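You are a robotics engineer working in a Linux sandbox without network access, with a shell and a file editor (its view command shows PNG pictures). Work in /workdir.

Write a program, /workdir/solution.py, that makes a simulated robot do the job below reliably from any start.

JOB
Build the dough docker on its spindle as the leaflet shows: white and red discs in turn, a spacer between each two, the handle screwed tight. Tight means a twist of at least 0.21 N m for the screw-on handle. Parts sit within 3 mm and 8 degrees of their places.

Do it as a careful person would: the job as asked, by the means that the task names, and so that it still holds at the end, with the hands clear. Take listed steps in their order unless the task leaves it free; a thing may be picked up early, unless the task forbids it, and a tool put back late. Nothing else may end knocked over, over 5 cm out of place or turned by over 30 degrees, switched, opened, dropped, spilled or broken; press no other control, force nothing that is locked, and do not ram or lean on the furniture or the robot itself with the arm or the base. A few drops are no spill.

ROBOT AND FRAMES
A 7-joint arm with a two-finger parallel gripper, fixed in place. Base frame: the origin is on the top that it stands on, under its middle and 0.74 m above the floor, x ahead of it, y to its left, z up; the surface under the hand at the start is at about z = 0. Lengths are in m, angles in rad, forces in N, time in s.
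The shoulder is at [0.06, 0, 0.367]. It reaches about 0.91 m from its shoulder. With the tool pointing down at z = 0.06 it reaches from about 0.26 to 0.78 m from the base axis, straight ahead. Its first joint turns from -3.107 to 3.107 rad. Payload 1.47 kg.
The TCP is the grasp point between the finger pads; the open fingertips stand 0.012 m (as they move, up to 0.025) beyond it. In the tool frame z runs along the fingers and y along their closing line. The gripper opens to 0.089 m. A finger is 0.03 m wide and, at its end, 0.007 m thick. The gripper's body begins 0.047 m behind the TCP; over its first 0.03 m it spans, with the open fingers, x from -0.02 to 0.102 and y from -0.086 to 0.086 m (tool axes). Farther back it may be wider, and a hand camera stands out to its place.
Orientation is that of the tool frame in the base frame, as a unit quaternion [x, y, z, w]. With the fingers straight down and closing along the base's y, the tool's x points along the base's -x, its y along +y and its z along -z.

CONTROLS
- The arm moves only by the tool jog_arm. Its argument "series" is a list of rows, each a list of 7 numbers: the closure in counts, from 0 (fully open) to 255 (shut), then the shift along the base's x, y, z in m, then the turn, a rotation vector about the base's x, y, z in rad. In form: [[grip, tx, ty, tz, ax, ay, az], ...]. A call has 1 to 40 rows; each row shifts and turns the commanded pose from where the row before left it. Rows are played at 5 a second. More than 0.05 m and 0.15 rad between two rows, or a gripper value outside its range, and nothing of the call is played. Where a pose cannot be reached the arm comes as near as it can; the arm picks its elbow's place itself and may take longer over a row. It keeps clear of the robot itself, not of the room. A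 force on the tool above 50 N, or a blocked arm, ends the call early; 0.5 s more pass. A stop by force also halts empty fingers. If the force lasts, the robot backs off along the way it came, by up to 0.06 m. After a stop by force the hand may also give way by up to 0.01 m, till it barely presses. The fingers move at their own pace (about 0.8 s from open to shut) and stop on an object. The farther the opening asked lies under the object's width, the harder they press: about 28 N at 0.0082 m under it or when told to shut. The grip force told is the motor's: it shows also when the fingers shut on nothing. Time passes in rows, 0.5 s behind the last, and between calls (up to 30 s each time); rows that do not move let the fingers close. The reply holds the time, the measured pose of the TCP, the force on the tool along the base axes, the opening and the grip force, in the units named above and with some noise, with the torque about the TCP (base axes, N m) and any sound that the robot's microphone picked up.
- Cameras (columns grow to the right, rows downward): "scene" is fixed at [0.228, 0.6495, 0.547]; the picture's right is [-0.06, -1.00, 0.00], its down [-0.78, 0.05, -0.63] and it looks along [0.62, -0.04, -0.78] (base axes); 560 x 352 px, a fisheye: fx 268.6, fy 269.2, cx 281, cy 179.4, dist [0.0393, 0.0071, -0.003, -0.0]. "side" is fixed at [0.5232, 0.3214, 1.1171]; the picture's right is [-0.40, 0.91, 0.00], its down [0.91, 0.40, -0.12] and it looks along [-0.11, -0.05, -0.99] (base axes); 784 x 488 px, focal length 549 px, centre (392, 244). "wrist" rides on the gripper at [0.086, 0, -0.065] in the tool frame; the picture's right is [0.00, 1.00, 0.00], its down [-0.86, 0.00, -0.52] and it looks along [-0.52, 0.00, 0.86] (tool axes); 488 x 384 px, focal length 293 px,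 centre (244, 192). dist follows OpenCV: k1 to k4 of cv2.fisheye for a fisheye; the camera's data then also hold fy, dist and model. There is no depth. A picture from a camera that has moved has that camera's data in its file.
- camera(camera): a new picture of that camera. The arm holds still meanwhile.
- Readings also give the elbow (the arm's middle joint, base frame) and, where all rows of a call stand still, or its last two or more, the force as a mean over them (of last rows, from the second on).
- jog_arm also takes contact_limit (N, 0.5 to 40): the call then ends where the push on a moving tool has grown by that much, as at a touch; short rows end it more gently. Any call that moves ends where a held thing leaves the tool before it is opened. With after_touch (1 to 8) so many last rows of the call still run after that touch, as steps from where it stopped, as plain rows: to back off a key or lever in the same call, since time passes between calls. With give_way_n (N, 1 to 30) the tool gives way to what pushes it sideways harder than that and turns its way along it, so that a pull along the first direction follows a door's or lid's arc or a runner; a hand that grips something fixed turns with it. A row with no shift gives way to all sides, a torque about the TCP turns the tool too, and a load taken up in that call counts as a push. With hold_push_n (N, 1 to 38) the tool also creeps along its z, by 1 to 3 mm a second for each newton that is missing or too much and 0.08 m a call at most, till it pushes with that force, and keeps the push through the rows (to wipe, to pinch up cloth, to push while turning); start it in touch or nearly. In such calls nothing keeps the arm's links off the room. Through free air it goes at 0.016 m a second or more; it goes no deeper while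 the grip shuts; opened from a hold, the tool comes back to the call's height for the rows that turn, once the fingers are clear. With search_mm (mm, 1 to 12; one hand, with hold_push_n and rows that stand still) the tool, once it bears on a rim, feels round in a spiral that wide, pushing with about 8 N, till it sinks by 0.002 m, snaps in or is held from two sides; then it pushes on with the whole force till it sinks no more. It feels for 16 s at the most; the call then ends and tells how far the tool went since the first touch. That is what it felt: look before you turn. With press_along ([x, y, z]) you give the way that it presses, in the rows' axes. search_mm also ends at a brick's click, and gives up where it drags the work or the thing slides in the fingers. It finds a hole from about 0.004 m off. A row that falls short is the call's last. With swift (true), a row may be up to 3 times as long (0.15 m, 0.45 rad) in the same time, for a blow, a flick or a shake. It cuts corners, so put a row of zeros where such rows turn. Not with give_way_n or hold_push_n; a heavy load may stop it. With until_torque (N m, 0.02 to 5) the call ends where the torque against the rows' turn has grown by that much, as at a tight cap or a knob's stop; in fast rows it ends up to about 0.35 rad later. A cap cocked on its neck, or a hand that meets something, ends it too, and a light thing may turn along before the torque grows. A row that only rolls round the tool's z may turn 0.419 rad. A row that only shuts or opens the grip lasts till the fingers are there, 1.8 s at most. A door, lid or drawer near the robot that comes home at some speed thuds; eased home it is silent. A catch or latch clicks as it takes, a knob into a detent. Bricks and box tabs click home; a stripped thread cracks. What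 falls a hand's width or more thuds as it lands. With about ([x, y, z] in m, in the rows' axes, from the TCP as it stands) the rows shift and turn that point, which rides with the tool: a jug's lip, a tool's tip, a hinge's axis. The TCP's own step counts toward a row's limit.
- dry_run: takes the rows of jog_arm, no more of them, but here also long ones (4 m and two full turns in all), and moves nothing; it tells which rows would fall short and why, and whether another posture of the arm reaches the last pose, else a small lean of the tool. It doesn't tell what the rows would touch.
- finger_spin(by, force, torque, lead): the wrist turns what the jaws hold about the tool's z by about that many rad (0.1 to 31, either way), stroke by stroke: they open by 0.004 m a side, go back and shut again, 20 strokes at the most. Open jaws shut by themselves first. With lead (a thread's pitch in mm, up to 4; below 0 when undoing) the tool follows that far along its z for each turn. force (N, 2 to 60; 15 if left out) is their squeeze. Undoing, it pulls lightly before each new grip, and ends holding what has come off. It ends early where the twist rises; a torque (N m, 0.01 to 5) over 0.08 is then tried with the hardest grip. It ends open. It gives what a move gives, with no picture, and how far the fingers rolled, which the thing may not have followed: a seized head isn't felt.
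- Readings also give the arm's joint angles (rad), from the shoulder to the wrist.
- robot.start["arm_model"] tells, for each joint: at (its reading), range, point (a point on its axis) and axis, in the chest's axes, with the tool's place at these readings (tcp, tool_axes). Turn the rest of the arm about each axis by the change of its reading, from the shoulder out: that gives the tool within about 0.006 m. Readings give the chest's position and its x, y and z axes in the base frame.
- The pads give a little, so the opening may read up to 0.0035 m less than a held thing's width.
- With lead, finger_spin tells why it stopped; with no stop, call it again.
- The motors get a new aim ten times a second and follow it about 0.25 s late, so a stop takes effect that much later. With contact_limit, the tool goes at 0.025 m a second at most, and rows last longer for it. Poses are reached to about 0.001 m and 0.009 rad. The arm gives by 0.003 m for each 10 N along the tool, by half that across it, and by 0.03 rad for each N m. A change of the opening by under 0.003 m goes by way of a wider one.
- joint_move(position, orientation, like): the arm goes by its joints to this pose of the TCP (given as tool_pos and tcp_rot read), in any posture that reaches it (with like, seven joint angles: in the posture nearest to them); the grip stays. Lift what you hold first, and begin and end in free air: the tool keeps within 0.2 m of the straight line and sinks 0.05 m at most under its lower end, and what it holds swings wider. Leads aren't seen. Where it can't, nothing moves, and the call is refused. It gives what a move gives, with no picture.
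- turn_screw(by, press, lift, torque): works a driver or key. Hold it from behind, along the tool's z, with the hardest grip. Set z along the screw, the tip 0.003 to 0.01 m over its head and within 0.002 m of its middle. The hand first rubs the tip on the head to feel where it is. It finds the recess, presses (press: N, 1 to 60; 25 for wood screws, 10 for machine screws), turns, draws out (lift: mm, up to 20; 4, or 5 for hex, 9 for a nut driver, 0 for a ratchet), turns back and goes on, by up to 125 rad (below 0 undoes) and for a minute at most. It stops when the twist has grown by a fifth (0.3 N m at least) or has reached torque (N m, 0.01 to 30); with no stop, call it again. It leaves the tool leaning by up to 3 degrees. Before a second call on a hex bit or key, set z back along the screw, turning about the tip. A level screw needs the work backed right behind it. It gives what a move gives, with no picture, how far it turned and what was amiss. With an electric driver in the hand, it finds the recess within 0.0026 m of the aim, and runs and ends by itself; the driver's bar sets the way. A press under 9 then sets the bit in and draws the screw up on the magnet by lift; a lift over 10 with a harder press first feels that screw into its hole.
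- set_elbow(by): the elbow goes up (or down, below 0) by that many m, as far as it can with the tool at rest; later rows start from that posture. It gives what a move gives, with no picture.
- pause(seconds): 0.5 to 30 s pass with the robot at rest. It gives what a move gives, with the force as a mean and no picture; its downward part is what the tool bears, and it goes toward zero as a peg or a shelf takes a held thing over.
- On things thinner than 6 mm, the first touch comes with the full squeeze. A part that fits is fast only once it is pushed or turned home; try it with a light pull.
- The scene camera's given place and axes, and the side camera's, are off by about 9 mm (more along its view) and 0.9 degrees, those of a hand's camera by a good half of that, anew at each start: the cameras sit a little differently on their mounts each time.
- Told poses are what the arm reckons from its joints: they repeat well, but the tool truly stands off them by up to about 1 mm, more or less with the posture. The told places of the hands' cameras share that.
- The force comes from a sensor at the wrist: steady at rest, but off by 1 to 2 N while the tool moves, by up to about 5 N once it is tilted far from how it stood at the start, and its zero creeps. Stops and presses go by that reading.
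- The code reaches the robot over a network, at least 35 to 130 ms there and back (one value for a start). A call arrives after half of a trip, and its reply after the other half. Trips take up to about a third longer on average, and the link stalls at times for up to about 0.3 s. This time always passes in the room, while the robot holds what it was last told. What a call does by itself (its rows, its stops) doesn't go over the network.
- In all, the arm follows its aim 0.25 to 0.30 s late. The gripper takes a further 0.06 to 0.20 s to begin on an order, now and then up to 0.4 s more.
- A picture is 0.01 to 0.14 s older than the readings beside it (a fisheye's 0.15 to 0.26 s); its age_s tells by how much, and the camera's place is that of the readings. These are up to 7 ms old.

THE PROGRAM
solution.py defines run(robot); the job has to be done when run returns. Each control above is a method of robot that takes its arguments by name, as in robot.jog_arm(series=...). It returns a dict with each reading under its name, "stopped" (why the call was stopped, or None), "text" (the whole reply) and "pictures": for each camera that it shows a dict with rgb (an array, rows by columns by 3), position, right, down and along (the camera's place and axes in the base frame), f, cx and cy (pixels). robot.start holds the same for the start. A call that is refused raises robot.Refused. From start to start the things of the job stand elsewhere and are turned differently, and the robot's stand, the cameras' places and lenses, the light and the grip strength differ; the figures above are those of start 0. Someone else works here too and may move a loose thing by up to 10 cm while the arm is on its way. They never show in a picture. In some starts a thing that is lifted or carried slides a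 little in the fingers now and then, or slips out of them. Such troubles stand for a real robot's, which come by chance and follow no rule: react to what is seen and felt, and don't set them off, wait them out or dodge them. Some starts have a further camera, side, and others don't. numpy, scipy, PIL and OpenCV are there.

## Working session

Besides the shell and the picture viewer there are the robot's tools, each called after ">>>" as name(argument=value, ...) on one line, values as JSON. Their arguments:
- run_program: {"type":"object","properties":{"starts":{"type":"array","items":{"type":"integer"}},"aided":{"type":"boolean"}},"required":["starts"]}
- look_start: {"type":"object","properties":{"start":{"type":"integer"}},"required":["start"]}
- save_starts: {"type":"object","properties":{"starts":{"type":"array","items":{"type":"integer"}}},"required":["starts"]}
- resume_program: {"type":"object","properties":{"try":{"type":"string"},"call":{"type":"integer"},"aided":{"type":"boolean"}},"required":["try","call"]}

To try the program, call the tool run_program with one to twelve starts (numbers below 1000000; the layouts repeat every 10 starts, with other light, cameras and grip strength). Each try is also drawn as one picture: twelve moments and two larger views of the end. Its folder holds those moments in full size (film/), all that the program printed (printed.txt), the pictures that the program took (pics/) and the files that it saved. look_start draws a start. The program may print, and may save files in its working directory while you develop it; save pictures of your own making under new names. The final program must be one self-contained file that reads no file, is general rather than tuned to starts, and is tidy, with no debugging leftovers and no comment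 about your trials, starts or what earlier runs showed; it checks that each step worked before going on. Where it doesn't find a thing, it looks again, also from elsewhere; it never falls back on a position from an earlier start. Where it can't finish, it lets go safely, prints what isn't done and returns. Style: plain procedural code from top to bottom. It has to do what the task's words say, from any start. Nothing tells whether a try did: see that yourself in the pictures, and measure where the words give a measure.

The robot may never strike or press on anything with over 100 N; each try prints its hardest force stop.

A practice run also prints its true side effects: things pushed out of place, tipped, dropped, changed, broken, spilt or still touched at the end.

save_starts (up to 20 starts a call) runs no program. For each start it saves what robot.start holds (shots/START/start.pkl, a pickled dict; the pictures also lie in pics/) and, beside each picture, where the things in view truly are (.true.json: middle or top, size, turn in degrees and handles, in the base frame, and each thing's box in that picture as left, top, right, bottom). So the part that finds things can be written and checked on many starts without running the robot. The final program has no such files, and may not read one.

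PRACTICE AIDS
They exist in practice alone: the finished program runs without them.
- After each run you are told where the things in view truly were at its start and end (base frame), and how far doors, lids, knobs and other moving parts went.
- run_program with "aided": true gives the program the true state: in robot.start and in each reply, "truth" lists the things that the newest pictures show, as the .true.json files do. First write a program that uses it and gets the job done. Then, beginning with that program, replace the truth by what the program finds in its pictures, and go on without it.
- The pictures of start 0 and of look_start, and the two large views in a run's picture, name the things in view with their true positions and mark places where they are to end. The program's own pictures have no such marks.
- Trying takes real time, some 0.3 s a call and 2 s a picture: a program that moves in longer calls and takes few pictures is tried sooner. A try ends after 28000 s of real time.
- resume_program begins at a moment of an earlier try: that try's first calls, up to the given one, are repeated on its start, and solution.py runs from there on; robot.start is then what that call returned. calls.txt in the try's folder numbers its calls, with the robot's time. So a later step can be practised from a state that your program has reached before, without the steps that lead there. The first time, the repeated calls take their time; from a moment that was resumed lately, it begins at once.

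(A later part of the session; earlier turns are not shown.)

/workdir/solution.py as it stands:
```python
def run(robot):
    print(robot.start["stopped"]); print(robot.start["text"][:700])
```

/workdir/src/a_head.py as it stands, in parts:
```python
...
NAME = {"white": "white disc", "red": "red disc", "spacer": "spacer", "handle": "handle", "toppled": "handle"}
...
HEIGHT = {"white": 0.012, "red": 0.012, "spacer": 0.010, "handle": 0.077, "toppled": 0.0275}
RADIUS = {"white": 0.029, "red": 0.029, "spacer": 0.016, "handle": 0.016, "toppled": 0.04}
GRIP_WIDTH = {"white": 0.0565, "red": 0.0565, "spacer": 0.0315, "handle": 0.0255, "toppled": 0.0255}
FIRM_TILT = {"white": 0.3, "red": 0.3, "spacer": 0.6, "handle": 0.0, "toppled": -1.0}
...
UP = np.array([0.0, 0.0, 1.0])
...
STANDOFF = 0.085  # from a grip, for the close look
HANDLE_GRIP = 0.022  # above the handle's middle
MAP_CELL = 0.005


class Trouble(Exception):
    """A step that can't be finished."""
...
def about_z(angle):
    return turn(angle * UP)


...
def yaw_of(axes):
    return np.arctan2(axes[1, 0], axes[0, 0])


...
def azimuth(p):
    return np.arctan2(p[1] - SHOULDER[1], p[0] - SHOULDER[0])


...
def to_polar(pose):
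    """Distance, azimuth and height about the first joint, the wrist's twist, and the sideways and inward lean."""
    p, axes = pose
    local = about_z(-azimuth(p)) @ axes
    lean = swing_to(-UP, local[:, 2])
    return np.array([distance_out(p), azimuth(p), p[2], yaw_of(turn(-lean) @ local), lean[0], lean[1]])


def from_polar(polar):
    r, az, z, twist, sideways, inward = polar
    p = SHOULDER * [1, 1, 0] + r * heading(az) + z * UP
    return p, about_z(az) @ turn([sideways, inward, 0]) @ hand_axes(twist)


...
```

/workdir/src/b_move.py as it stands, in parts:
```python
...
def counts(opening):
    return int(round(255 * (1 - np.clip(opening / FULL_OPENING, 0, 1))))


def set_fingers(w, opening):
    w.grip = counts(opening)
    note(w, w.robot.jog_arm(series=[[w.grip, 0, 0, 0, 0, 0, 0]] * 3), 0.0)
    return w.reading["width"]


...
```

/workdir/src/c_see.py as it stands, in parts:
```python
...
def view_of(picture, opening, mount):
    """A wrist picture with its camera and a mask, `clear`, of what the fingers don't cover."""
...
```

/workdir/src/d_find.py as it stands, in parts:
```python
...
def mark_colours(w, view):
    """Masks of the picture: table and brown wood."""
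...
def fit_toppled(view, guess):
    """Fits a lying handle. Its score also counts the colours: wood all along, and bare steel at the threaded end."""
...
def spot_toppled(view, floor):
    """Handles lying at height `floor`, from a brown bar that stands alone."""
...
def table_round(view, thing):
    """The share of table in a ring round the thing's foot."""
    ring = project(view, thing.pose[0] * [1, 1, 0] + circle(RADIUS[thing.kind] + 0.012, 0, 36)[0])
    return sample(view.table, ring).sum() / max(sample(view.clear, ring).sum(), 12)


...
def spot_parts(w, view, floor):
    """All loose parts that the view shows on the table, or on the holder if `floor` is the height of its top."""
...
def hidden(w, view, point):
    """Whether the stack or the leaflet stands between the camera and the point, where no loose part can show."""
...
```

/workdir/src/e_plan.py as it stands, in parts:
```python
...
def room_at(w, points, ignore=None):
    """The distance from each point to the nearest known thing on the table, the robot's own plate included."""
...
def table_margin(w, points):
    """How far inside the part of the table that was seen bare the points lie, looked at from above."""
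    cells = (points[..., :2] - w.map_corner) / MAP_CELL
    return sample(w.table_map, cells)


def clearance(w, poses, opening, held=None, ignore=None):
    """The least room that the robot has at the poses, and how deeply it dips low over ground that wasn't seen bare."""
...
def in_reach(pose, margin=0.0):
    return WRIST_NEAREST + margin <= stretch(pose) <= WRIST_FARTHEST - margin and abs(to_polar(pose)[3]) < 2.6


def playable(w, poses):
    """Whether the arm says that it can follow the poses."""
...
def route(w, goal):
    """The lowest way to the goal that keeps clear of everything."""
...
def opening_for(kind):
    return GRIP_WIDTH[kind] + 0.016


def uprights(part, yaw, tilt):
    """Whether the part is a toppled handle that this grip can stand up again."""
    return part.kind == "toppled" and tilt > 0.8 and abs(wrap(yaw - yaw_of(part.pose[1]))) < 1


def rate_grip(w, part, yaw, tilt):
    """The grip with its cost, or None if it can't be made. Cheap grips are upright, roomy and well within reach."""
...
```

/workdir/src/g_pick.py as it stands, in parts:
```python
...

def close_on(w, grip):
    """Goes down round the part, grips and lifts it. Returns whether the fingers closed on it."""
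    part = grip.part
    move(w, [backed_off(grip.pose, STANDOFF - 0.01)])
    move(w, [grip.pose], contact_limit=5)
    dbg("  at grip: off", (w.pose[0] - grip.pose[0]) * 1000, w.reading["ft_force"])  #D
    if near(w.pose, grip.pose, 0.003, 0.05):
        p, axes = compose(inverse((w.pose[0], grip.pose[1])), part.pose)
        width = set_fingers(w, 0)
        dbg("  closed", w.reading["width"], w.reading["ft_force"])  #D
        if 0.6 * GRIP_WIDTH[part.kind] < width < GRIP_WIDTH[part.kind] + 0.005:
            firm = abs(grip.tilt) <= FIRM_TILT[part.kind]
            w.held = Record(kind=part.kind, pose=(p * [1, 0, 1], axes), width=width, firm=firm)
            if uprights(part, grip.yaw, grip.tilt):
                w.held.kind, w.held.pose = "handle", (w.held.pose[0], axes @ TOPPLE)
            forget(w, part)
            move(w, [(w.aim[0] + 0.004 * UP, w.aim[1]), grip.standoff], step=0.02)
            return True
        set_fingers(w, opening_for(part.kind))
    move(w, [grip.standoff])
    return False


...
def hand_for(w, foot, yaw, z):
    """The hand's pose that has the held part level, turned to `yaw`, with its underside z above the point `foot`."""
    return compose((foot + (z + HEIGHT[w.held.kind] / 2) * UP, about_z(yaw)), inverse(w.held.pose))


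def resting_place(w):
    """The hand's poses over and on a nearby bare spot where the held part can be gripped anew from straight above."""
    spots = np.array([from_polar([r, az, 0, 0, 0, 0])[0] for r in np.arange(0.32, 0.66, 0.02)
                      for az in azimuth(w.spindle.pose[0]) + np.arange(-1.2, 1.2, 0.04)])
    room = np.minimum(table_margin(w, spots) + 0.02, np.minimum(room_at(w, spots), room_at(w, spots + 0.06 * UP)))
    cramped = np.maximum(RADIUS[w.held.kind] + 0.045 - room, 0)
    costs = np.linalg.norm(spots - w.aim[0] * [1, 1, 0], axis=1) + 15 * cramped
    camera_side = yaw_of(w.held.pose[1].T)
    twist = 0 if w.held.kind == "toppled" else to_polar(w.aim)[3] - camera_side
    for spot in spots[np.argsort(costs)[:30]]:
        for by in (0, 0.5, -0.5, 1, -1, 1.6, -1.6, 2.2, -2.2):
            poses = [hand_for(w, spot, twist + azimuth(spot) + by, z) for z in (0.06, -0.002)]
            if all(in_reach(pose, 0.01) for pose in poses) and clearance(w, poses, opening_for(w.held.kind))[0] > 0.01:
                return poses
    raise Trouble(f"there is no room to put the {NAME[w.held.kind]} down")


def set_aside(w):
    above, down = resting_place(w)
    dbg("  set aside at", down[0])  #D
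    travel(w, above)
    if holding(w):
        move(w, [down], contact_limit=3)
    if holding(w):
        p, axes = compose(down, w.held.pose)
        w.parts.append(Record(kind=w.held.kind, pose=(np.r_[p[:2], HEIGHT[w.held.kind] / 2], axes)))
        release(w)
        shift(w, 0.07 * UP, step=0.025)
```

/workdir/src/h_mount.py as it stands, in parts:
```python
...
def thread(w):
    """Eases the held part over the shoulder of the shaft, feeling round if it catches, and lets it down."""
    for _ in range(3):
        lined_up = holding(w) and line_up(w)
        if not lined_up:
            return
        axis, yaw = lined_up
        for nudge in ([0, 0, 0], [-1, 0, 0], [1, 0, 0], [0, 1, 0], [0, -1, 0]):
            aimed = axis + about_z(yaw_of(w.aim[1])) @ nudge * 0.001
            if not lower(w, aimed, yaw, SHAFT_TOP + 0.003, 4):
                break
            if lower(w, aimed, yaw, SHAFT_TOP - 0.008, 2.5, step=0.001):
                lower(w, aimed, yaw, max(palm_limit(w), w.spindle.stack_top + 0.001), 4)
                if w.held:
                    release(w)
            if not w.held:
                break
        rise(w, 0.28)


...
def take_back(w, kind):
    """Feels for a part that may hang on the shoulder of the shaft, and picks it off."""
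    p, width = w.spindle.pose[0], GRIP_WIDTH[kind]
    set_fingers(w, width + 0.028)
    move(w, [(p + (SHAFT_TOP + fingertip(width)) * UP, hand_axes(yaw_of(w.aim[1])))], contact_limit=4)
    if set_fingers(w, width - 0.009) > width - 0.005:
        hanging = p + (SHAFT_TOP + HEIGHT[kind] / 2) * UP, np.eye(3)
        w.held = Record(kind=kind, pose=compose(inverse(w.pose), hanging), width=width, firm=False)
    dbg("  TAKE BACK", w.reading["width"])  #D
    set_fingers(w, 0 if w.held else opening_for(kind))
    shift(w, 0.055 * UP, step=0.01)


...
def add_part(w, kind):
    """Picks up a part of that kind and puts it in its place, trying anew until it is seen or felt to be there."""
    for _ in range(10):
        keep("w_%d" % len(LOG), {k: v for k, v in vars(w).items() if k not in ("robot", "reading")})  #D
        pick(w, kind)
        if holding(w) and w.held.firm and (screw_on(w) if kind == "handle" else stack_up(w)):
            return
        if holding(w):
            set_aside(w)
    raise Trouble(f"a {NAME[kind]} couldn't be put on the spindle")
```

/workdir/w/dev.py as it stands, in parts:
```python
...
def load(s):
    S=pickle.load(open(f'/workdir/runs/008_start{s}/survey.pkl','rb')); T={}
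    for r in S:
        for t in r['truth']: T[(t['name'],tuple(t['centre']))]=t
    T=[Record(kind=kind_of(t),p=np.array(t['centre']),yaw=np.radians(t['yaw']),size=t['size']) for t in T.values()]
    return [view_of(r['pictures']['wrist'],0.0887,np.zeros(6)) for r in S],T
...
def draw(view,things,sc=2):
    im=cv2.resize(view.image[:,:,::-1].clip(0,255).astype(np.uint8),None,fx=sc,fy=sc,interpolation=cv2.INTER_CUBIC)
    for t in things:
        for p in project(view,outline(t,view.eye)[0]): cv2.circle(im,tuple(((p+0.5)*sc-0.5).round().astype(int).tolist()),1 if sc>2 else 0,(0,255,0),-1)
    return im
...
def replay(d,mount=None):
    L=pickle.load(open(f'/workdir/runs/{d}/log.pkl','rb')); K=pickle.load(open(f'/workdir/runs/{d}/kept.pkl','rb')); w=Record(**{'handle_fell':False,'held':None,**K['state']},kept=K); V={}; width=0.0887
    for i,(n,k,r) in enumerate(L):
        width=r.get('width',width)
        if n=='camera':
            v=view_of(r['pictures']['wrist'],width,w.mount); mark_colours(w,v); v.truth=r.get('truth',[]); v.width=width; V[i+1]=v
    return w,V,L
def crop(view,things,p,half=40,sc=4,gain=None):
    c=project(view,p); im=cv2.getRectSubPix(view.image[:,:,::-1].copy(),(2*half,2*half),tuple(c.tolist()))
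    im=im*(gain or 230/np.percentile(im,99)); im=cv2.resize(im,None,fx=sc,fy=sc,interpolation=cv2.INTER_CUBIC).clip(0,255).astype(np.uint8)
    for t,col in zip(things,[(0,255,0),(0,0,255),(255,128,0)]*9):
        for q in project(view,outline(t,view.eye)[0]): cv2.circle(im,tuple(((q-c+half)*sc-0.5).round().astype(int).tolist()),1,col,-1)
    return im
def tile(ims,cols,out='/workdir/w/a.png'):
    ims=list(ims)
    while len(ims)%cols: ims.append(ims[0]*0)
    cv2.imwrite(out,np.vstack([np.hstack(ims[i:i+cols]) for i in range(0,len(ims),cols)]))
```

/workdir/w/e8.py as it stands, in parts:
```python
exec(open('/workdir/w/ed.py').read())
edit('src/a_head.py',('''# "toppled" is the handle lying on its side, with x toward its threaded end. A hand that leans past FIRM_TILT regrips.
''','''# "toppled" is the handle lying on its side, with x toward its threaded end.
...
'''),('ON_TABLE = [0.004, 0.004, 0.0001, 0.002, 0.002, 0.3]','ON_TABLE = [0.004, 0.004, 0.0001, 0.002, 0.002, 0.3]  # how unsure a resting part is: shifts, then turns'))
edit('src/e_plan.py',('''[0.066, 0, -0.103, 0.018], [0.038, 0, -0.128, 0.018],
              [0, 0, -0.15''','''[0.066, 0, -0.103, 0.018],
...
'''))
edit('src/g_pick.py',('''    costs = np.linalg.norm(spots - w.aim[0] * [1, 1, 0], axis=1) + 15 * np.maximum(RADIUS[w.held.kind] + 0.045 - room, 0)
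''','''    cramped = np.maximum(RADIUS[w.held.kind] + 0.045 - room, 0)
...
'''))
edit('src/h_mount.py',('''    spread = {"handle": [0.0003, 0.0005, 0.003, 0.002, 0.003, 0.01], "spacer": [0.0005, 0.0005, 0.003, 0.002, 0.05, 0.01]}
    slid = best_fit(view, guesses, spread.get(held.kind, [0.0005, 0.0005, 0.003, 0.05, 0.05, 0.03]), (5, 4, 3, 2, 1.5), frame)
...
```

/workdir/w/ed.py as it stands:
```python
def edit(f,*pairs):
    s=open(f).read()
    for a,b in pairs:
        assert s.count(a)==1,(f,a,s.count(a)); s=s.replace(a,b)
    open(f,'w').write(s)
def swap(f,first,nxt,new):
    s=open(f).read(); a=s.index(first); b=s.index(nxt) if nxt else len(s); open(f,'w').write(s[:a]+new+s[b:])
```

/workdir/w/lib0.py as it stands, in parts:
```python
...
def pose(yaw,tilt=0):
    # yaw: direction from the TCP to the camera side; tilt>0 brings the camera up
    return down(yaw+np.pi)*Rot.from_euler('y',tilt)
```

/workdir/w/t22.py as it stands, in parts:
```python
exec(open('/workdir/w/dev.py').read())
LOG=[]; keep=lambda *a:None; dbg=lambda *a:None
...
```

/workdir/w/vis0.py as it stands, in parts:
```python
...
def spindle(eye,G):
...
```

```bash
cd /workdir && cp w/final_v1.py solution.py && cat runs/018_*/dbg.txt runs/021_*/dbg.txt | awk '/\] pick /{k=$3} /  closed /{print k, $3}' | sort | uniq -c | awk '{printf "%s:%s x%s  ", $2,$3,$1} END{print ""}'; sed -n 1,255p src/c_see.py | sed -n 1,260p
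```

```text
handle:0.0258 x2  handle:0.0259 x14  handle:0.026 x5  handle:0.0261 x1  red:0.0 x2  red:0.0562 x5  red:0.0563 x9  red:0.0564 x12  red:0.0565 x3  red:0.0579 x1  red:0.058 x3  red:0.0581 x2  spacer:0.0 x1  spacer:0.0307 x2  spacer:0.0308 x4  spacer:0.0309 x1  spacer:0.0311 x2  spacer:0.0312 x9  spacer:0.0315 x11  spacer:0.0316 x2  spacer:0.0317 x2  spacer:0.0318 x2  spacer:0.0319 x1  spacer:0.032 x8  spacer:0.0321 x3  white:0.0562 x3  white:0.0563 x9  white:0.0564 x13  white:0.0565 x4  white:0.058 x1  


# ---------------------------------------------------------------- pictures

def view_of(picture, opening, mount):
    """A wrist picture with its camera and a mask, `clear`, of what the fingers don't cover."""
    u, _, vt = np.linalg.svd(np.c_[picture["right"], picture["down"], picture["along"]])
    view = Record(told=(np.array(picture["position"], float), u @ vt), f=picture["f"],
                  centre=np.array([picture["cx"], picture["cy"]]) - 0.5,
                  image=cv2.GaussianBlur(picture["rgb"].astype(np.float32), (0, 0), 0.6))
    axes = view.told[1] @ CAMERA_AXES.T
    view.tool = view.told[0] - axes @ CAMERA_PLACE, axes
    view.tones = np.log(view.image + 10)
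    place_camera(view, mount)
    view.clear = np.zeros(view.image.shape[:2], np.float32)
    view.clear[3:-3, 3:-3] = 1
    tip = fingertip(opening)
    for side in (-1, 1):
        finger = np.array([[x, side * (opening / 2 + y), z] for x in (-0.016, 0.017)
                           for y, z in ((0, tip), (0.008, tip), (0, tip - 0.065), (0.035, tip - 0.065))])
        corners = project(view, view.tool[0] + finger @ axes.T)
        cv2.fillConvexPoly(view.clear, cv2.convexHull(corners.round().astype(np.int32)), 0)
    return view


def place_camera(view, mount):
    """Sets the view's camera off its told pose by `mount`: a shift and a turn in the camera's own axes."""
    p, axes = view.told
    view.eye, view.axes = p + axes @ mount[:3], axes @ turn(mount[3:])


def project(view, points):
    q = (points - view.eye) @ view.axes
    return view.centre + view.f * q[..., :2] / np.maximum(q[..., 2:], 1e-3)


def sample(image, pixels, method=cv2.INTER_LINEAR):
    """The image's values at the pixels, and zero outside it."""
    grid = np.clip(pixels, -9, 9999).reshape(len(pixels), -1, 2).astype(np.float32)
    return cv2.remap(image, grid, None, method).reshape(pixels.shape[:-1] + image.shape[2:])


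def plan_of(view, z, cell):
    """The pixels of a level grid at height z over what the view shows nearby, and the grid's points."""
    rows, columns = view.clear.shape
    corners = np.array([[0, 0], [columns, 0], [0, rows], [columns, rows]])
    rays = unit(np.c_[(corners - view.centre) / view.f, np.ones(4)] @ view.axes.T)
    ends = view.eye[:2] + rays[:, :2] * view.eye[2] / np.maximum(-rays[:, 2:], 0.3)
    low = np.clip(np.minimum(ends.min(0), view.eye[:2]), view.eye[:2] - 0.5, None)
    high = np.clip(np.maximum(ends.max(0), view.eye[:2]), None, view.eye[:2] + 0.5)
    x, y = np.meshgrid(np.arange(low[0], high[0], cell), np.arange(low[1], high[1], cell))
    points = np.dstack([x, y, 0 * x + z])
    return project(view, points), points


def smoothed(view, cell):
    return cv2.GaussianBlur(view.tones, (0, 0), max(0.4 * cell * view.f / view.eye[2], 0.3))


def stencil(radius, cell):
    """The offsets of a square filter's cells, as complex numbers."""
    steps = np.arange(-int(radius / cell), int(radius / cell) + 1) * cell
    return steps[None] + 1j * steps[:, None]


def filtered(plan, kernel):
    return cv2.filter2D(plan, -1, kernel.astype(np.float32), borderType=cv2.BORDER_CONSTANT)


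def edge_field(view, pixels, cell):
    """Per grid cell, the direction across its edge as a doubled angle; faint edges count for little."""
    plan = sample(smoothed(view, cell), pixels)
    gx, gy = cv2.Sobel(plan, -1, 1, 0) / 8, cv2.Sobel(plan, -1, 0, 1) / 8
    weight = cv2.erode(sample(view.clear, pixels), None, iterations=2) / ((gx ** 2 + gy ** 2).sum(2) + 0.003)
    return (gx ** 2 - gy ** 2).sum(2) * weight, (2 * gx * gy).sum(2) * weight


def match_edges(field, weight, normal):
    """Per grid cell, how well the edges round it run like a pattern given by its weights and normals."""
    kernel = weight / weight.sum() * unit_complex(normal) ** 2
    return filtered(field[0], kernel.real) + filtered(field[1], kernel.imag)


def unit_complex(z):
    return z / np.maximum(abs(z), 1e-9)


def peaks(score, least, most=12):
    rows, columns = np.nonzero((score > least) & (score == cv2.dilate(score, np.ones((15, 15)))))
    return sorted(zip(rows, columns), key=lambda at: -score[at])[:most]


# ---------------------------------------------------------------- outlines of the things

# An outline is a list of pieces (points, tangents, visible) in the thing's frame, as seen from `eye` in that frame.

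def circle(radius, z, count):
    normals = heading((np.arange(count) + 0.5) * 2 * np.pi / count)
    return radius * normals + z * UP, np.cross(UP, normals), normals


def square(half, z, count, share):
    normals = np.repeat(heading(np.arange(4) * np.pi / 2), count, 0)
    tangents = np.cross(UP, normals)
    along = np.tile(np.linspace(-share, share, count), 4)[:, None]
    return half * (normals + along * tangents) + z * UP, tangents, normals


def upright(foot, low, high, count):
    return foot + np.linspace(low, high, count)[:, None] * UP, np.tile(UP, (count, 1))


def seen_through(points, eye, z, radius):
    """Whether the sight lines to the points cross height z within the radius of the axis."""
    crossing = points + (z - points[:, 2:]) / (eye[2] - points[:, 2:]) * (eye - points)
    return np.hypot(crossing[:, 0], crossing[:, 1]) < radius


def behind_post(points, eye, radius, top):
    """Whether an upright post on the axis stands between the eye and the points."""
    way = eye - points
    share = -np.sum(points[:, :2] * way[:, :2], 1) / np.sum(way[:, :2] ** 2, 1)
    nearest = points + np.clip(share, 0, 1)[:, None] * way
    return (np.hypot(nearest[:, 0], nearest[:, 1]) < radius) & (nearest[:, 2] < top + radius)


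def disc_outline(eye, phase):
    pieces = [(*circle(0.0189, 0.0057, 48)[:2], True), (*square(0.0073, 0.006, 7, 0.7)[:2], True)]
    pins = heading(phase + np.arange(12) * np.pi / 6)
    across = unit(np.cross(pins, eye - 0.025 * pins))
    edges = [(pins * r + side * across * (0.002 - 0.15 * (r - 0.0245)), pins - 0.15 * side * across)
             for r in (0.0225, 0.0245, 0.0265) for side in (-1, 1)] + [(0.0293 * pins, across)]
    return pieces + [(points, tangents, ~seen_through(points, eye, 0.006, 0.0208)) for points, tangents in edges]


def spacer_outline(eye):
    outer, inner, top, bottom = 0.0159, 0.0104, 0.0042, -0.0046
    foot, bore = circle(outer, bottom, 48), circle(inner, bottom, 36)
    return [(*circle(outer, top, 48)[:2], True), (*circle(inner, top, 36)[:2], True),
            (*foot[:2], np.sum(foot[2] * unit(eye - foot[0]), 1) > 0.12),
            (*bore[:2], seen_through(bore[0], eye, top, 0.0098))]


def handle_outline(eye):
    half, corner, top, foot = 0.0125, 0.0036, 0.0381, -0.0325

    def facing(piece):
        return np.sum(piece[2] * unit(eye - piece[0]), 1) > 0.1

    crown, base = square(half, top, 6, 0.65), square(half, foot, 6, 0.5)
    flange, sole, arcs = circle(0.015, foot, 36), circle(0.015, foot - 0.006, 36), circle(corner, top, 12)
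    arcs = arcs[0] + np.sign(arcs[2]) * (half - corner), arcs[1], arcs[2]
    aside, end_on = np.hypot(eye[0], eye[1]), unit(eye - top * UP)[2] > 0.1
    pieces = [(*crown[:2], facing(crown) | end_on), (*base[:2], facing(base)), (*arcs[:2], facing(arcs) != end_on),
              (*flange[:2], facing(flange)), (*sole[:2], facing(sole))]
    for side in (-1, 1):
        normal = about_z(side * np.arccos(min(0.014 / aside, 1))) @ unit(eye * [1, 1, 0])
        flank = np.sign(normal) * (half - corner) + corner * normal
        pieces.append((*upright(flank, -0.026, 0.032, 16), aside > 0.2 * eye[2]))
    return pieces


def spindle_outline(eye, stack_top):
    half, toward = 0.0068, unit(eye * [1, 1, 0])
    bare = stack_top <= COLLAR_TOP
    tip, shoulder = circle(0.003, STUD_TOP, 16), square(half, SHAFT_TOP, 6, 0.7)
    collar, holder = circle(0.0149, COLLAR_TOP, 36), square(0.077, 0.0557, 14, 0.9)
    pieces = [(*shoulder[:2], ~behind_post(shoulder[0], eye, 0.005, STUD_TOP) & (stack_top < SHAFT_TOP)),
              (*collar[:2], ~behind_post(collar[0], eye, 0.011, STUD_TOP) & bare),
              (*holder[:2], ~behind_post(holder[0], eye, 0.016 if bare else 0.031, STUD_TOP if bare else stack_top)),
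              (*tip[:2], tip[2] @ toward < -0.3)]
    for x in (-half, half):
        for y in (-half, half):
            points, tangents = upright(np.array([x, y, 0]), 0.095, 0.2, 22)
            outermost = (x * eye[0] > half ** 2) != (y * eye[1] > half ** 2)
            pieces.append((points, tangents, outermost & (points[:, 2] > stack_top + 0.003)))
    return pieces + [(*upright(side * 0.0039 * np.cross(UP, toward), 0.216, 0.223, 6), True) for side in (-1, 1)]


def outline(thing, eye):
    """Points on the edges that the eye can see, and their tangents, in the base frame."""
    p, axes = thing.pose
    axes = axes @ TOPPLE if thing.kind == "toppled" else axes
    local = (eye - p) @ axes
    if thing.kind == "spindle":
        pieces = spindle_outline(local, thing.stack_top)
    elif thing.kind in ("handle", "toppled"):
        pieces = handle_outline(local)
    elif thing.kind == "spacer":
        pieces = spacer_outline(local)
    else:
        pieces = disc_outline(local, PIN_PHASE[thing.kind])
    visible = np.concatenate([np.broadcast_to(shown, len(points)) for points, _, shown in pieces])
    points, tangents = (np.vstack([piece[i] for piece in pieces])[visible] for i in (0, 1))
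    if getattr(thing, "threaded", False):
        shown = ~behind_post(points, local, 0.009, SHAFT_TOP - p[2])
        points, tangents = points[shown], tangents[shown]
    return p + points @ axes.T, tangents @ axes.T


# ---------------------------------------------------------------- fitting outlines to pictures

def match_outline(view, thing, reach):
    """Looks for an edge within `reach` pixels of each outline point.

    Gives the points, how far each is off its edge in pixels, that offset's gradient in space, and the edges' clarity.
    """
    points, tangents = outline(thing, view.eye)
    pixels = project(view, points)
    along = unit(project(view, points + 1e-4 * tangents) - pixels + 1e-12)
    across = along @ [[0, 1], [-1, 0]]
    steps = np.arange(-reach - 1.5, reach + 1.6, 0.5)
    grid = pixels[:, None, None] + steps[:, None, None] * across[:, None, None] + np.c_[-1:2] * along[:, None, None]
    profile = sample(view.image, grid, cv2.INTER_CUBIC).mean(2)
    slope, steps = np.linalg.norm(profile[:, 2:] - profile[:, :-2], axis=2), steps[2:-2]
    before, here, after = slope[:, :-2], slope[:, 1:-1], slope[:, 2:]
    merit = here * (here >= before) * (here > after) * np.exp(-0.5 * (steps / reach) ** 2)
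    best = np.arange(len(points)), merit.argmax(1)
    bend = np.minimum(before[best] - 2 * here[best] + after[best], -1e-6)
    offset = np.clip(-steps[best[1]] - 0.25 * (before[best] - after[best]) / bend, -reach - 1, reach + 1)
    clarity = np.minimum(here[best] / (4 + 0.12 * profile.mean((1, 2))), 1) * (merit[best] > 0)
    q = (points - view.eye) @ view.axes
    depth = np.maximum(q[:, 2:], 1e-3)
    gradient = view.f / depth * np.c_[across, -np.sum(across * q[:, :2], 1, keepdims=True) / depth] @ view.axes.T
    shown = sample(view.clear, grid[:, [0, -1], 1]).min(1) > 0.9
    return Record(points=points[shown], offset=offset[shown], gradient=gradient[shown], clarity=clarity[shown],
                  share=shown.mean())


def edge_weights(match, offset, reach):
    return match.clarity ** 2 / (1 + (offset / (0.3 * reach)) ** 2) / 0.7 ** 2


def levers(match, pivot):
    """How the offsets change as the outline shifts, and turns about the pivot."""
    return np.c_[match.gradient, np.cross(match.points - pivot, match.gradient)]


def fit(view, thing, spread, reaches=(4, 3, 2, 1.5), frame=np.eye(3)):
    """A copy of the thing, moved onto the picture's edges. `spread` is how unsure its pose is in the given frame."""
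    found = Record(**vars(thing))
    to_frame = np.kron(np.eye(2), frame.T)
    stiffness = to_frame.T @ np.diag(np.asarray(spread, float) ** -2) @ to_frame
    for reach in reaches:
        p, axes = found.pose
        match = match_outline(view, found, reach)
        slopes, step = levers(match, p), np.zeros(6)
        drift = np.r_[p - thing.pose[0], turn_vector(axes @ thing.pose[1].T)]
        for _ in range(3):
            weighted = slopes.T * edge_weights(match, match.offset + slopes @ step, reach)
            step = -np.linalg.solve(weighted @ slopes + stiffness, weighted @ match.offset + stiffness @ drift)
        found.pose = p + step[:3], turn(step[3:]) @ axes
    agreement = match.clarity * np.exp(-((match.offset + slopes @ step) / 0.7) ** 2)
    found.score, found.share = agreement.sum() / max(len(agreement), 40), match.share
    return found
```

```bash
cd /workdir && cat > w/t1.py <<'P'
exec(open('/workdir/w/dev.py').read())
w,V,L=replay('021_start11909')
w.spindle.stack_top=0.2095
ims=[]
for i in (262,283,293,340,290,259):
    v=V[i]; t=[t for t in v.truth if 'handle' in t['name']][0]
    f=sorted(spot_toppled(v,0),key=lambda t:-t.score)
    p=np.array(t['centre']); 
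    yaw={262:10,259:10}.get(i,80)
    g=fit_toppled(v,Record(kind='toppled',pose=(p,about_z(np.radians(yaw)))))
    g0=fit(v,Record(kind='toppled',pose=(p,about_z(np.radians(yaw)))),ON_TABLE)
    print(i,p,t['yaw'],t['size'],'from truth',g.pose[0],round(g.score,2),round(g0.score,2),round(g0.share,2))
    ims.append(crop(v,[g],p,80,3))
tile(ims,3)
P
python w/t1.py | grep -v TOPPLED
```

```text
262 [0.119 0.689 0.014] 100.0 [0.03, 0.03, 0.077] from truth [0.1199 0.6897 0.014 ] 0.69 0.54 1.0
283 [0.165 0.631 0.014] 170.0 [0.03, 0.03, 0.077] from truth [0.1659 0.6319 0.014 ] 0.58 0.44 1.0
293 [0.165 0.631 0.014] 170.0 [0.03, 0.03, 0.077] from truth [0.1662 0.6317 0.014 ] 0.56 0.39 1.0
340 [0.164 0.63  0.014] 171.0 [0.03, 0.03, 0.077] from truth [0.165  0.6314 0.014 ] 0.54 0.4 1.0
290 [0.165 0.631 0.014] 170.0 [0.03, 0.03, 0.077] from truth [0.1658 0.6319 0.014 ] 0.78 0.61 1.0
259 [0.119 0.689 0.014] 100.0 [0.03, 0.03, 0.077] from truth [0.1203 0.6902 0.014 ] 0.85 0.79 1.0
```

View /workdir/w/a.png

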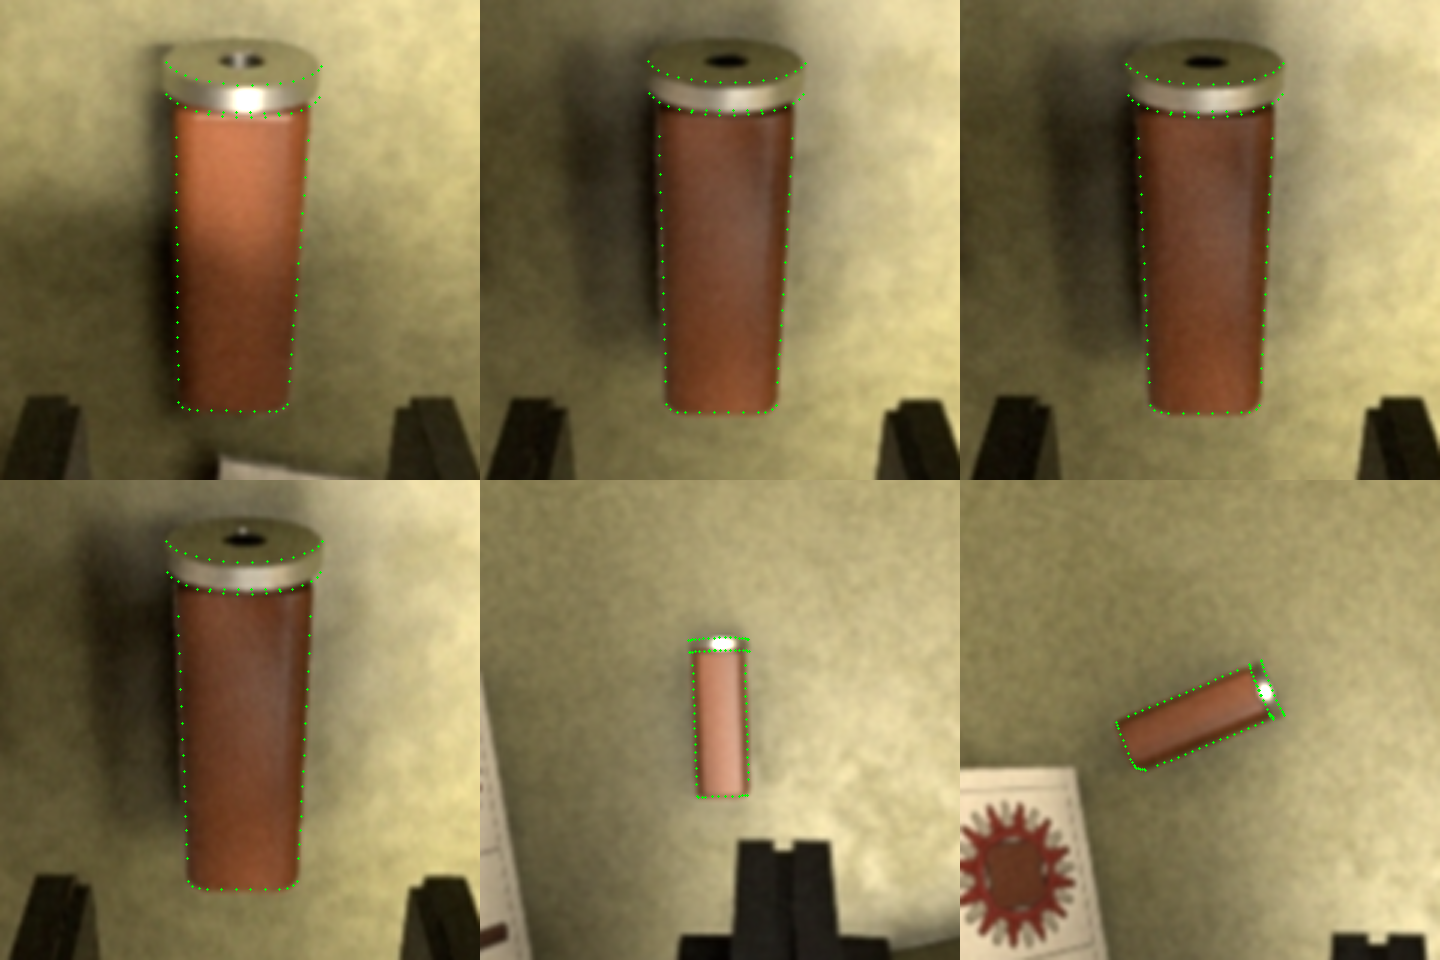

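```bash
cd /workdir && cat >> w/dev.py <<'P'
def shots(d,w,width=0.0):
    cams=[int(l.split()[0]) for l in open(f'/workdir/runs/{d}/calls.txt') if l.split()[3:4]==['camera']]
    pics=sorted(p for p in glob.glob(f'/workdir/runs/{d}/pics/*_wrist.png') if '000_' not in p)
    def get(c,width=width):
        p=pics[cams.index(c)]; j=json.load(open(p[:-4]+'.json')); j['rgb']=cv2.imread(p)[:,:,::-1]
        v=view_of(j,width,w.mount); mark_colours(w,v); return v
    return get
P
cat > w/t2.py <<'P'
exec(open('/workdir/w/dev.py').read())
w,V,L=replay('021_start11909')
w.spindle.stack_top=0.2095
get=shots('020_start11909',w)
ims=[]
for c in (281,283,285,287,289,291):
    v=get(c); print('call',c)
    f=spot_toppled(v,0)
    for t in f: print('   ',t.pose[0],round(t.score,2),round(t.share,2),'round',table_round(v,t),'hidden',hidden(w,v,t.pose[0]))
    print('  parts',[(t.kind,t.pose[0]) for t in spot_parts(w,v,0)])
    ims.append(draw(v,f,1))
tile(ims,3)
P
python w/t2.py; cat src/f_survey.py
```

```text
call 281
  TOPPLED [0.1909 0.68   0.0138] -85 [0.29, 0.43, 0.43, 0.34, 0.24, 0.3, 0.24, 0.53]
  TOPPLED [0.1909 0.68   0.0138] -85 [0.29, 0.43, 0.43, 0.34, 0.24, 0.3, 0.24, 0.53]
  parts []
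call 283
  TOPPLED [0.1891 0.6801 0.0138] -94 [0.4, 0.42, 0.42, 0.41, 0.25, 0.52, 0.52, 0.52]
  TOPPLED [0.192  0.6799 0.0138] -88 [0.34, 0.54, 0.52, 0.55, 0.71, 0.71, 0.71, 0.45]
  TOPPLED [0.1891 0.6801 0.0137] -94 [0.41, 0.42, 0.44, 0.32, 0.19, 0.47, 0.52, 0.52]
    [0.192  0.6799 0.0138] 0.71 1.0 round 0.90700954 hidden False
  TOPPLED [0.1891 0.6801 0.0138] -94 [0.4, 0.42, 0.42, 0.41, 0.25, 0.52, 0.52, 0.52]
  TOPPLED [0.192  0.6799 0.0138] -88 [0.34, 0.54, 0.52, 0.55, 0.71, 0.71, 0.71, 0.45]
  TOPPLED [0.1891 0.6801 0.0137] -94 [0.41, 0.42, 0.44, 0.32, 0.19, 0.47, 0.52, 0.52]
  parts [('toppled', array([0.192 , 0.6799, 0.0138]))]
call 285
  parts []
call 287
  parts []
call 289
  parts []
call 291
  TOPPLED [0.1914 0.679  0.0138] -88 [0.6, 0.61, 0.61, 0.61, 0.47, 0.76, 0.77, 0.77]
  TOPPLED [0.1914 0.6791 0.0138] -88 [0.61, 0.61, 0.61, 0.61, 0.29, 0.76, 0.76, 0.77]
    [0.1914 0.679  0.0138] 0.77 1.0 round 0.9392361 hidden False
    [0.1914 0.6791 0.0138] 0.77 1.0 round 0.9401042 hidden False
  TOPPLED [0.1914 0.679  0.0138] -88 [0.6, 0.61, 0.61, 0.61, 0.47, 0.76, 0.77, 0.77]
  TOPPLED [0.1914 0.6791 0.0138] -88 [0.61, 0.61, 0.61, 0.61, 0.29, 0.76, 0.76, 0.77]
  parts [('toppled', array([0.1914, 0.679 , 0.0138]))]


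# ---------------------------------------------------------------- looking round

def look(w):
    """Takes a picture. It also tells the hand's place, so the readings are brought into line with it."""
    view = view_of(w.robot.camera(camera="wrist")["pictures"]["wrist"], w.reading["width"], w.mount)
    change = 0.2 * np.clip(view.tool[0] - w.pose[0], -0.001, 0.001)
    w.offset, w.pose, w.aim = w.offset + change, (w.pose[0] + change, w.pose[1]), (w.aim[0] + change, w.aim[1])
    if w.grey is not None:
        mark_colours(w, view)
    return view


def overlook(point, z=0.35):
    """A pose high over the table from which the camera looks at the point, straight down if it can."""
    r = np.clip(distance_out(point) - 0.04, 0.34, 0.66)
    lean = np.clip(np.arctan2(r + 0.04 - distance_out(point), z + 0.1) - 0.54, -0.8, -0.2)
    return from_polar([r, azimuth(point), z, 0, 0, lean])


def look_from(w, pose):
    travel(w, pose)
    return look(w)


def find_spindle(w):
    """Looks for the holder, from where the hand is and then ever farther round. Returns the view that shows it."""
    az = azimuth(w.aim[0])
    turns = [0, 0, -0.5, 0.5, -1.0, 1.0, -1.5, 1.5, -2.0, 2.0]
    poses = [w.aim] + [from_polar([0.4, az + by, SAFE_HEIGHT, 0, 0, -0.55]) for by in turns[1:] if abs(az + by) < 1.7]
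    for pose in poses:
        move(w, sweep([w.aim, pose]))
        view = look(w)
        found = spot_holder(view, w.spindle.stack_top if w.spindle else COLLAR_TOP)
        if found:
            w.spindle = max(found, key=lambda thing: thing.score * thing.share)
            w.spindle.pose = w.spindle.pose[0] * [1, 1, 0], about_z(yaw_of(w.spindle.pose[1]))
            return view
    raise Trouble("the spindle wasn't found")


def ring_of_lookouts(w, radius, phase=0.0):
    centre = w.spindle.pose[0]
    return [overlook(centre + radius * heading(azimuth(centre) + phase + i * np.pi / 3)) for i in range(6)]


def merge(things, sightings, within):
    """Adds the sightings to the list; each replaces what was known of the same thing. Returns their entries."""
    entries = []
    for seen in sightings:
        same = [thing for thing in things if thing.kind == seen.kind and gap(thing, seen) < within]
        entries.append(min(same, key=lambda thing: gap(thing, seen)) if same else Record())
        vars(entries[-1]).update(vars(seen))
        if not same:
            things.append(entries[-1])
    return entries


def landmarks(kind, x, y, z, yaw):
    if kind != "spindle":
        return np.array([[x, y, z]])
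    corners = 0.1 * heading(yaw + np.pi / 4 + np.arange(4) * np.pi / 2) + HOLDER_TOP * UP
    return np.vstack([corners, [COLLAR_TOP * UP] * 2, [SHAFT_TOP * UP] * 2]) + [x, y, z]


def calibrate(w, views):
    """Finds how the camera really sits on the hand, so that all views agree on where the spindle and the discs are."""
    things, sightings = [], []
    for view in views:
        seen = spot_discs(view, 0.0) + spot_holder(view, COLLAR_TOP)
        for thing, entry in zip(seen, merge(things, seen, 0.028)):
            yaw = wrap(yaw_of(thing.pose[1]) - yaw_of(w.spindle.pose[1]), np.pi / 2) + yaw_of(w.spindle.pose[1])
            level = thing.pose[1] @ about_z(-yaw_of(thing.pose[1]))
            pixels = project(view, thing.pose[0] + landmarks(thing.kind, 0, 0, 0, yaw) @ level.T)
            sightings.append((view, [entry is other for other in things].index(True), pixels))
    first = np.array([[*thing.pose[0][:2], HEIGHT.get(thing.kind, 0) / 2, yaw_of(w.spindle.pose[1])]
                      for thing in things])

    def misfit(unknowns):
        mount, places = unknowns[:6], unknowns[6:].reshape(-1, 4)
        for view in views:
            place_camera(view, mount)
        errors = [(project(view, landmarks(things[i].kind, *places[i])) - pixels).ravel() / 0.5
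                  for view, i, pixels in sightings]
        priors = [mount / np.repeat([0.01, 0.02], 3), ((places - first) / [1, 1, 0.0002, 1]).ravel()]
        return np.concatenate(errors + priors)

    unknowns = np.r_[w.mount, first.ravel()]
    for tolerance in (10.0, 1.5):
        unknowns = least_squares(misfit, unknowns, loss="cauchy", f_scale=tolerance, x_scale=0.001, max_nfev=25).x
    w.mount = unknowns[:6]
    left = misfit(unknowns)  #D
    dbg("mount", w.mount * 1000, "sightings", len(sightings), "misfit", np.percentile(abs(left), [50, 90]) * 0.5)  #D
    for view in views:
        place_camera(view, w.mount)
    for thing, (x, y, z, yaw) in zip(things, unknowns[6:].reshape(-1, 4)):
        if thing.kind == "spindle":
            w.spindle.pose = np.array([x, y, z]), about_z(yaw)


def map_table(w, views):
    """Maps how far each spot lies inside the table that was seen bare, or covered only by the holder and the parts."""
    w.map_corner = w.spindle.pose[0][:2] - 0.8
    x, y = np.meshgrid(*[corner + MAP_CELL * np.arange(int(1.6 / MAP_CELL)) for corner in w.map_corner])
    ground = np.dstack([x, y, 0 * x])
    bare = np.max([sample(cv2.erode(view.table, None), project(view, ground)) for view in views], 0) > 0.9
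    covered = room_at(w, ground) < 0.02
    open_ground = cv2.morphologyEx((bare | covered).astype(np.uint8), cv2.MORPH_CLOSE, np.ones((5, 5)))
    w.table_map = cv2.distanceTransform(open_ground, cv2.DIST_L2, 5) * MAP_CELL


def take_stock(w, view, floor=0.0):
    """Enters the parts that the view shows in the list of loose parts, and returns them."""
    return merge(w.parts, spot_parts(w, view, floor), 0.02)


def survey(w):
    """Finds the spindle, calibrates the camera, and maps the leaflet, the table and the loose parts."""
    views = [find_spindle(w)]
    centre = w.spindle.pose[0]
    poses = [(centre + 0.33 * UP, hand_axes(azimuth(centre) + twist, 0.2)) for twist in (-1.8, 1.8)]
    for pose in poses + ring_of_lookouts(w, 0.23):
        move(w, sweep([w.aim, pose]))
        views.append(look(w))
    for _ in range(2):
        calibrate(w, views)
    learn_colours(w, views)
    for view in views:
        mark_colours(w, view)
    w.leaflet = find_leaflet(w, views)
    for view in views:
        take_stock(w, view)
    map_table(w, views)
    dbg("spindle", w.spindle.pose[0], np.degrees(yaw_of(w.spindle.pose[1])), "leaflet", w.leaflet)  #D
    dbg("parts", [(part.kind[:3], part.pose[0][:2].round(3).tolist()) for part in w.parts])  #D
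```

View /workdir/w/a.png

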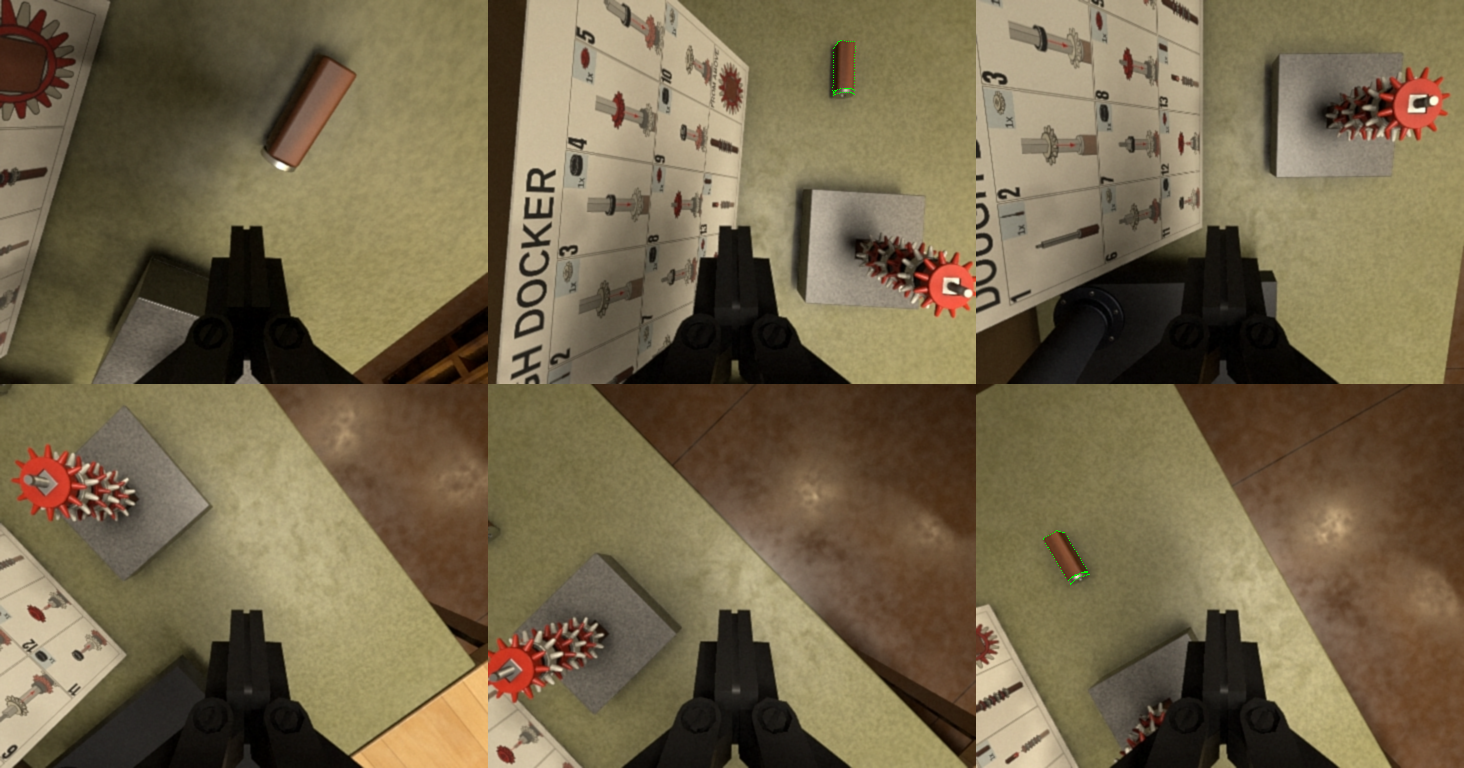

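```bash
cd /workdir && cat > w/e1.py <<'P'
exec(open('w/ed.py').read())
edit('src/g_pick.py',
('''        width = set_fingers(w, 0)
        dbg("  closed", w.reading["width"], w.reading["ft_force"])  #D
        if 0.6 * GRIP_WIDTH[part.kind] < width < GRIP_WIDTH[part.kind] + 0.005:
            firm = abs(grip.tilt) <= FIRM_TILT[part.kind]
''','''        width = squeeze(w, part.kind)
        dbg("  closed", w.reading["width"], w.reading["ft_force"])  #D
        if abs(width - GRIP_WIDTH[part.kind]) < 0.005:
            firm = abs(grip.tilt) <= FIRM_TILT[part.kind]
'''),
('''def close_on(w, grip):''','''def squeeze(w, kind):
    """Grips with full force, but shuts no farther on nothing, as the fingertips would then run into the table."""
    width = set_fingers(w, GRIP_WIDTH[kind] - 0.009)
    if width > GRIP_WIDTH[kind] - 0.005:
        w.grip = counts(0)
    return width


def close_on(w, grip):'''))
swap('src/g_pick.py','def resting_place(w):','def set_aside(w):','''def easy_to_upright(w, spot, yaw):
    """Whether the handle could be stood up if it lay on that spot, turned to `yaw`."""
    lying = Record(kind="toppled", pose=(spot + HEIGHT["toppled"] / 2 * UP, about_z(yaw)))
    grip = rate_grip(w, lying, yaw, UPRIGHT_TILT)
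    return grip and grip.cost < UPRIGHT_TILT + 0.5 and playable(w, route(w, grip.standoff) + [grip.pose])


def resting_place(w):
    """The hand's poses over and on a nearby bare spot where the held part can be gripped anew, and better."""
    kind = w.held.kind
    spots = np.array([from_polar([r, az, 0, 0, 0, 0])[0] for r in np.arange(0.32, 0.66, 0.02)
                      for az in azimuth(w.spindle.pose[0]) + np.arange(-1.2, 1.2, 0.04)])
    room = np.minimum(table_margin(w, spots) + 0.02, np.minimum(room_at(w, spots), room_at(w, spots + 0.06 * UP)))
    cramped = np.maximum(RADIUS[kind] + 0.045 - room, 0)
    costs = np.linalg.norm(spots - w.aim[0] * [1, 1, 0], axis=1) + 15 * cramped
    twist = 0 if kind == "toppled" else to_polar(w.aim)[3] - yaw_of(w.held.pose[1].T)
    for spot in spots[np.argsort(costs)[:200]]:
        for yaw in twist + azimuth(spot) + np.array([0, 0.5, -0.5, 1, -1, 1.6, -1.6, 2.2, -2.2]):
            poses = [hand_for(w, spot, yaw, z) for z in (0.06, -0.002)]
            if not all(in_reach(pose, 0.01) for pose in poses) or clearance(w, poses, opening_for(kind))[0] < 0.01:
                continue
            if kind != "toppled" or easy_to_upright(w, spot, yaw):
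                return poses
    raise Trouble(f"there is no room to put the {NAME[kind]} down")


''')
edit('src/a_head.py',('HANDLE_GRIP = 0.022  # above the handle\'s middle\n','HANDLE_GRIP = 0.022  # above the handle\'s middle\nUPRIGHT_TILT = 0.9  # of the hand, in a grip that can stand a toppled handle up\n'))
edit('src/e_plan.py',('return part.kind == "toppled" and tilt > 0.8 and','return part.kind == "toppled" and tilt >= UPRIGHT_TILT and'))
edit('src/h_mount.py',('''    for _ in range(10):
        keep''','''    for _ in range(30 if kind == "handle" else 10):
        keep'''),
('''    if set_fingers(w, width - 0.009) > width - 0.005:
''','''    if squeeze(w, kind) > width - 0.005:
'''),
('''    set_fingers(w, 0 if w.held else opening_for(kind))
    shift''','''    if not w.held:
        set_fingers(w, opening_for(kind))
    shift'''))
P
python w/e1.py; ls -d runs/015_* runs/016_* runs/017_* runs/018_*; python w/resume.py 018_start31
```

```text
runs/015_start13
runs/015_start17
runs/015_start18
runs/015_start20
runs/015_start25
runs/015_start26
runs/016_start13
runs/017_start13
runs/018_start106
runs/018_start31
runs/018_start42
runs/018_start54
runs/018_start67
runs/018_start79
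runs/018_start80
runs/018_start95
[('w_19', 0.0885), ('w_35', 0.1005), ('w_57', 0.1105), ('w_73', 0.1225), ('w_89', 0.1325), ('w_107', 0.1445), ('w_123', 0.1545), ('w_139', 0.1665), ('w_158', 0.1765), ('w_172', 0.1765), ('w_188', 0.1885), ('w_206', 0.1985), ('w_218', 0.1985), ('w_236', 0.2105)]
```

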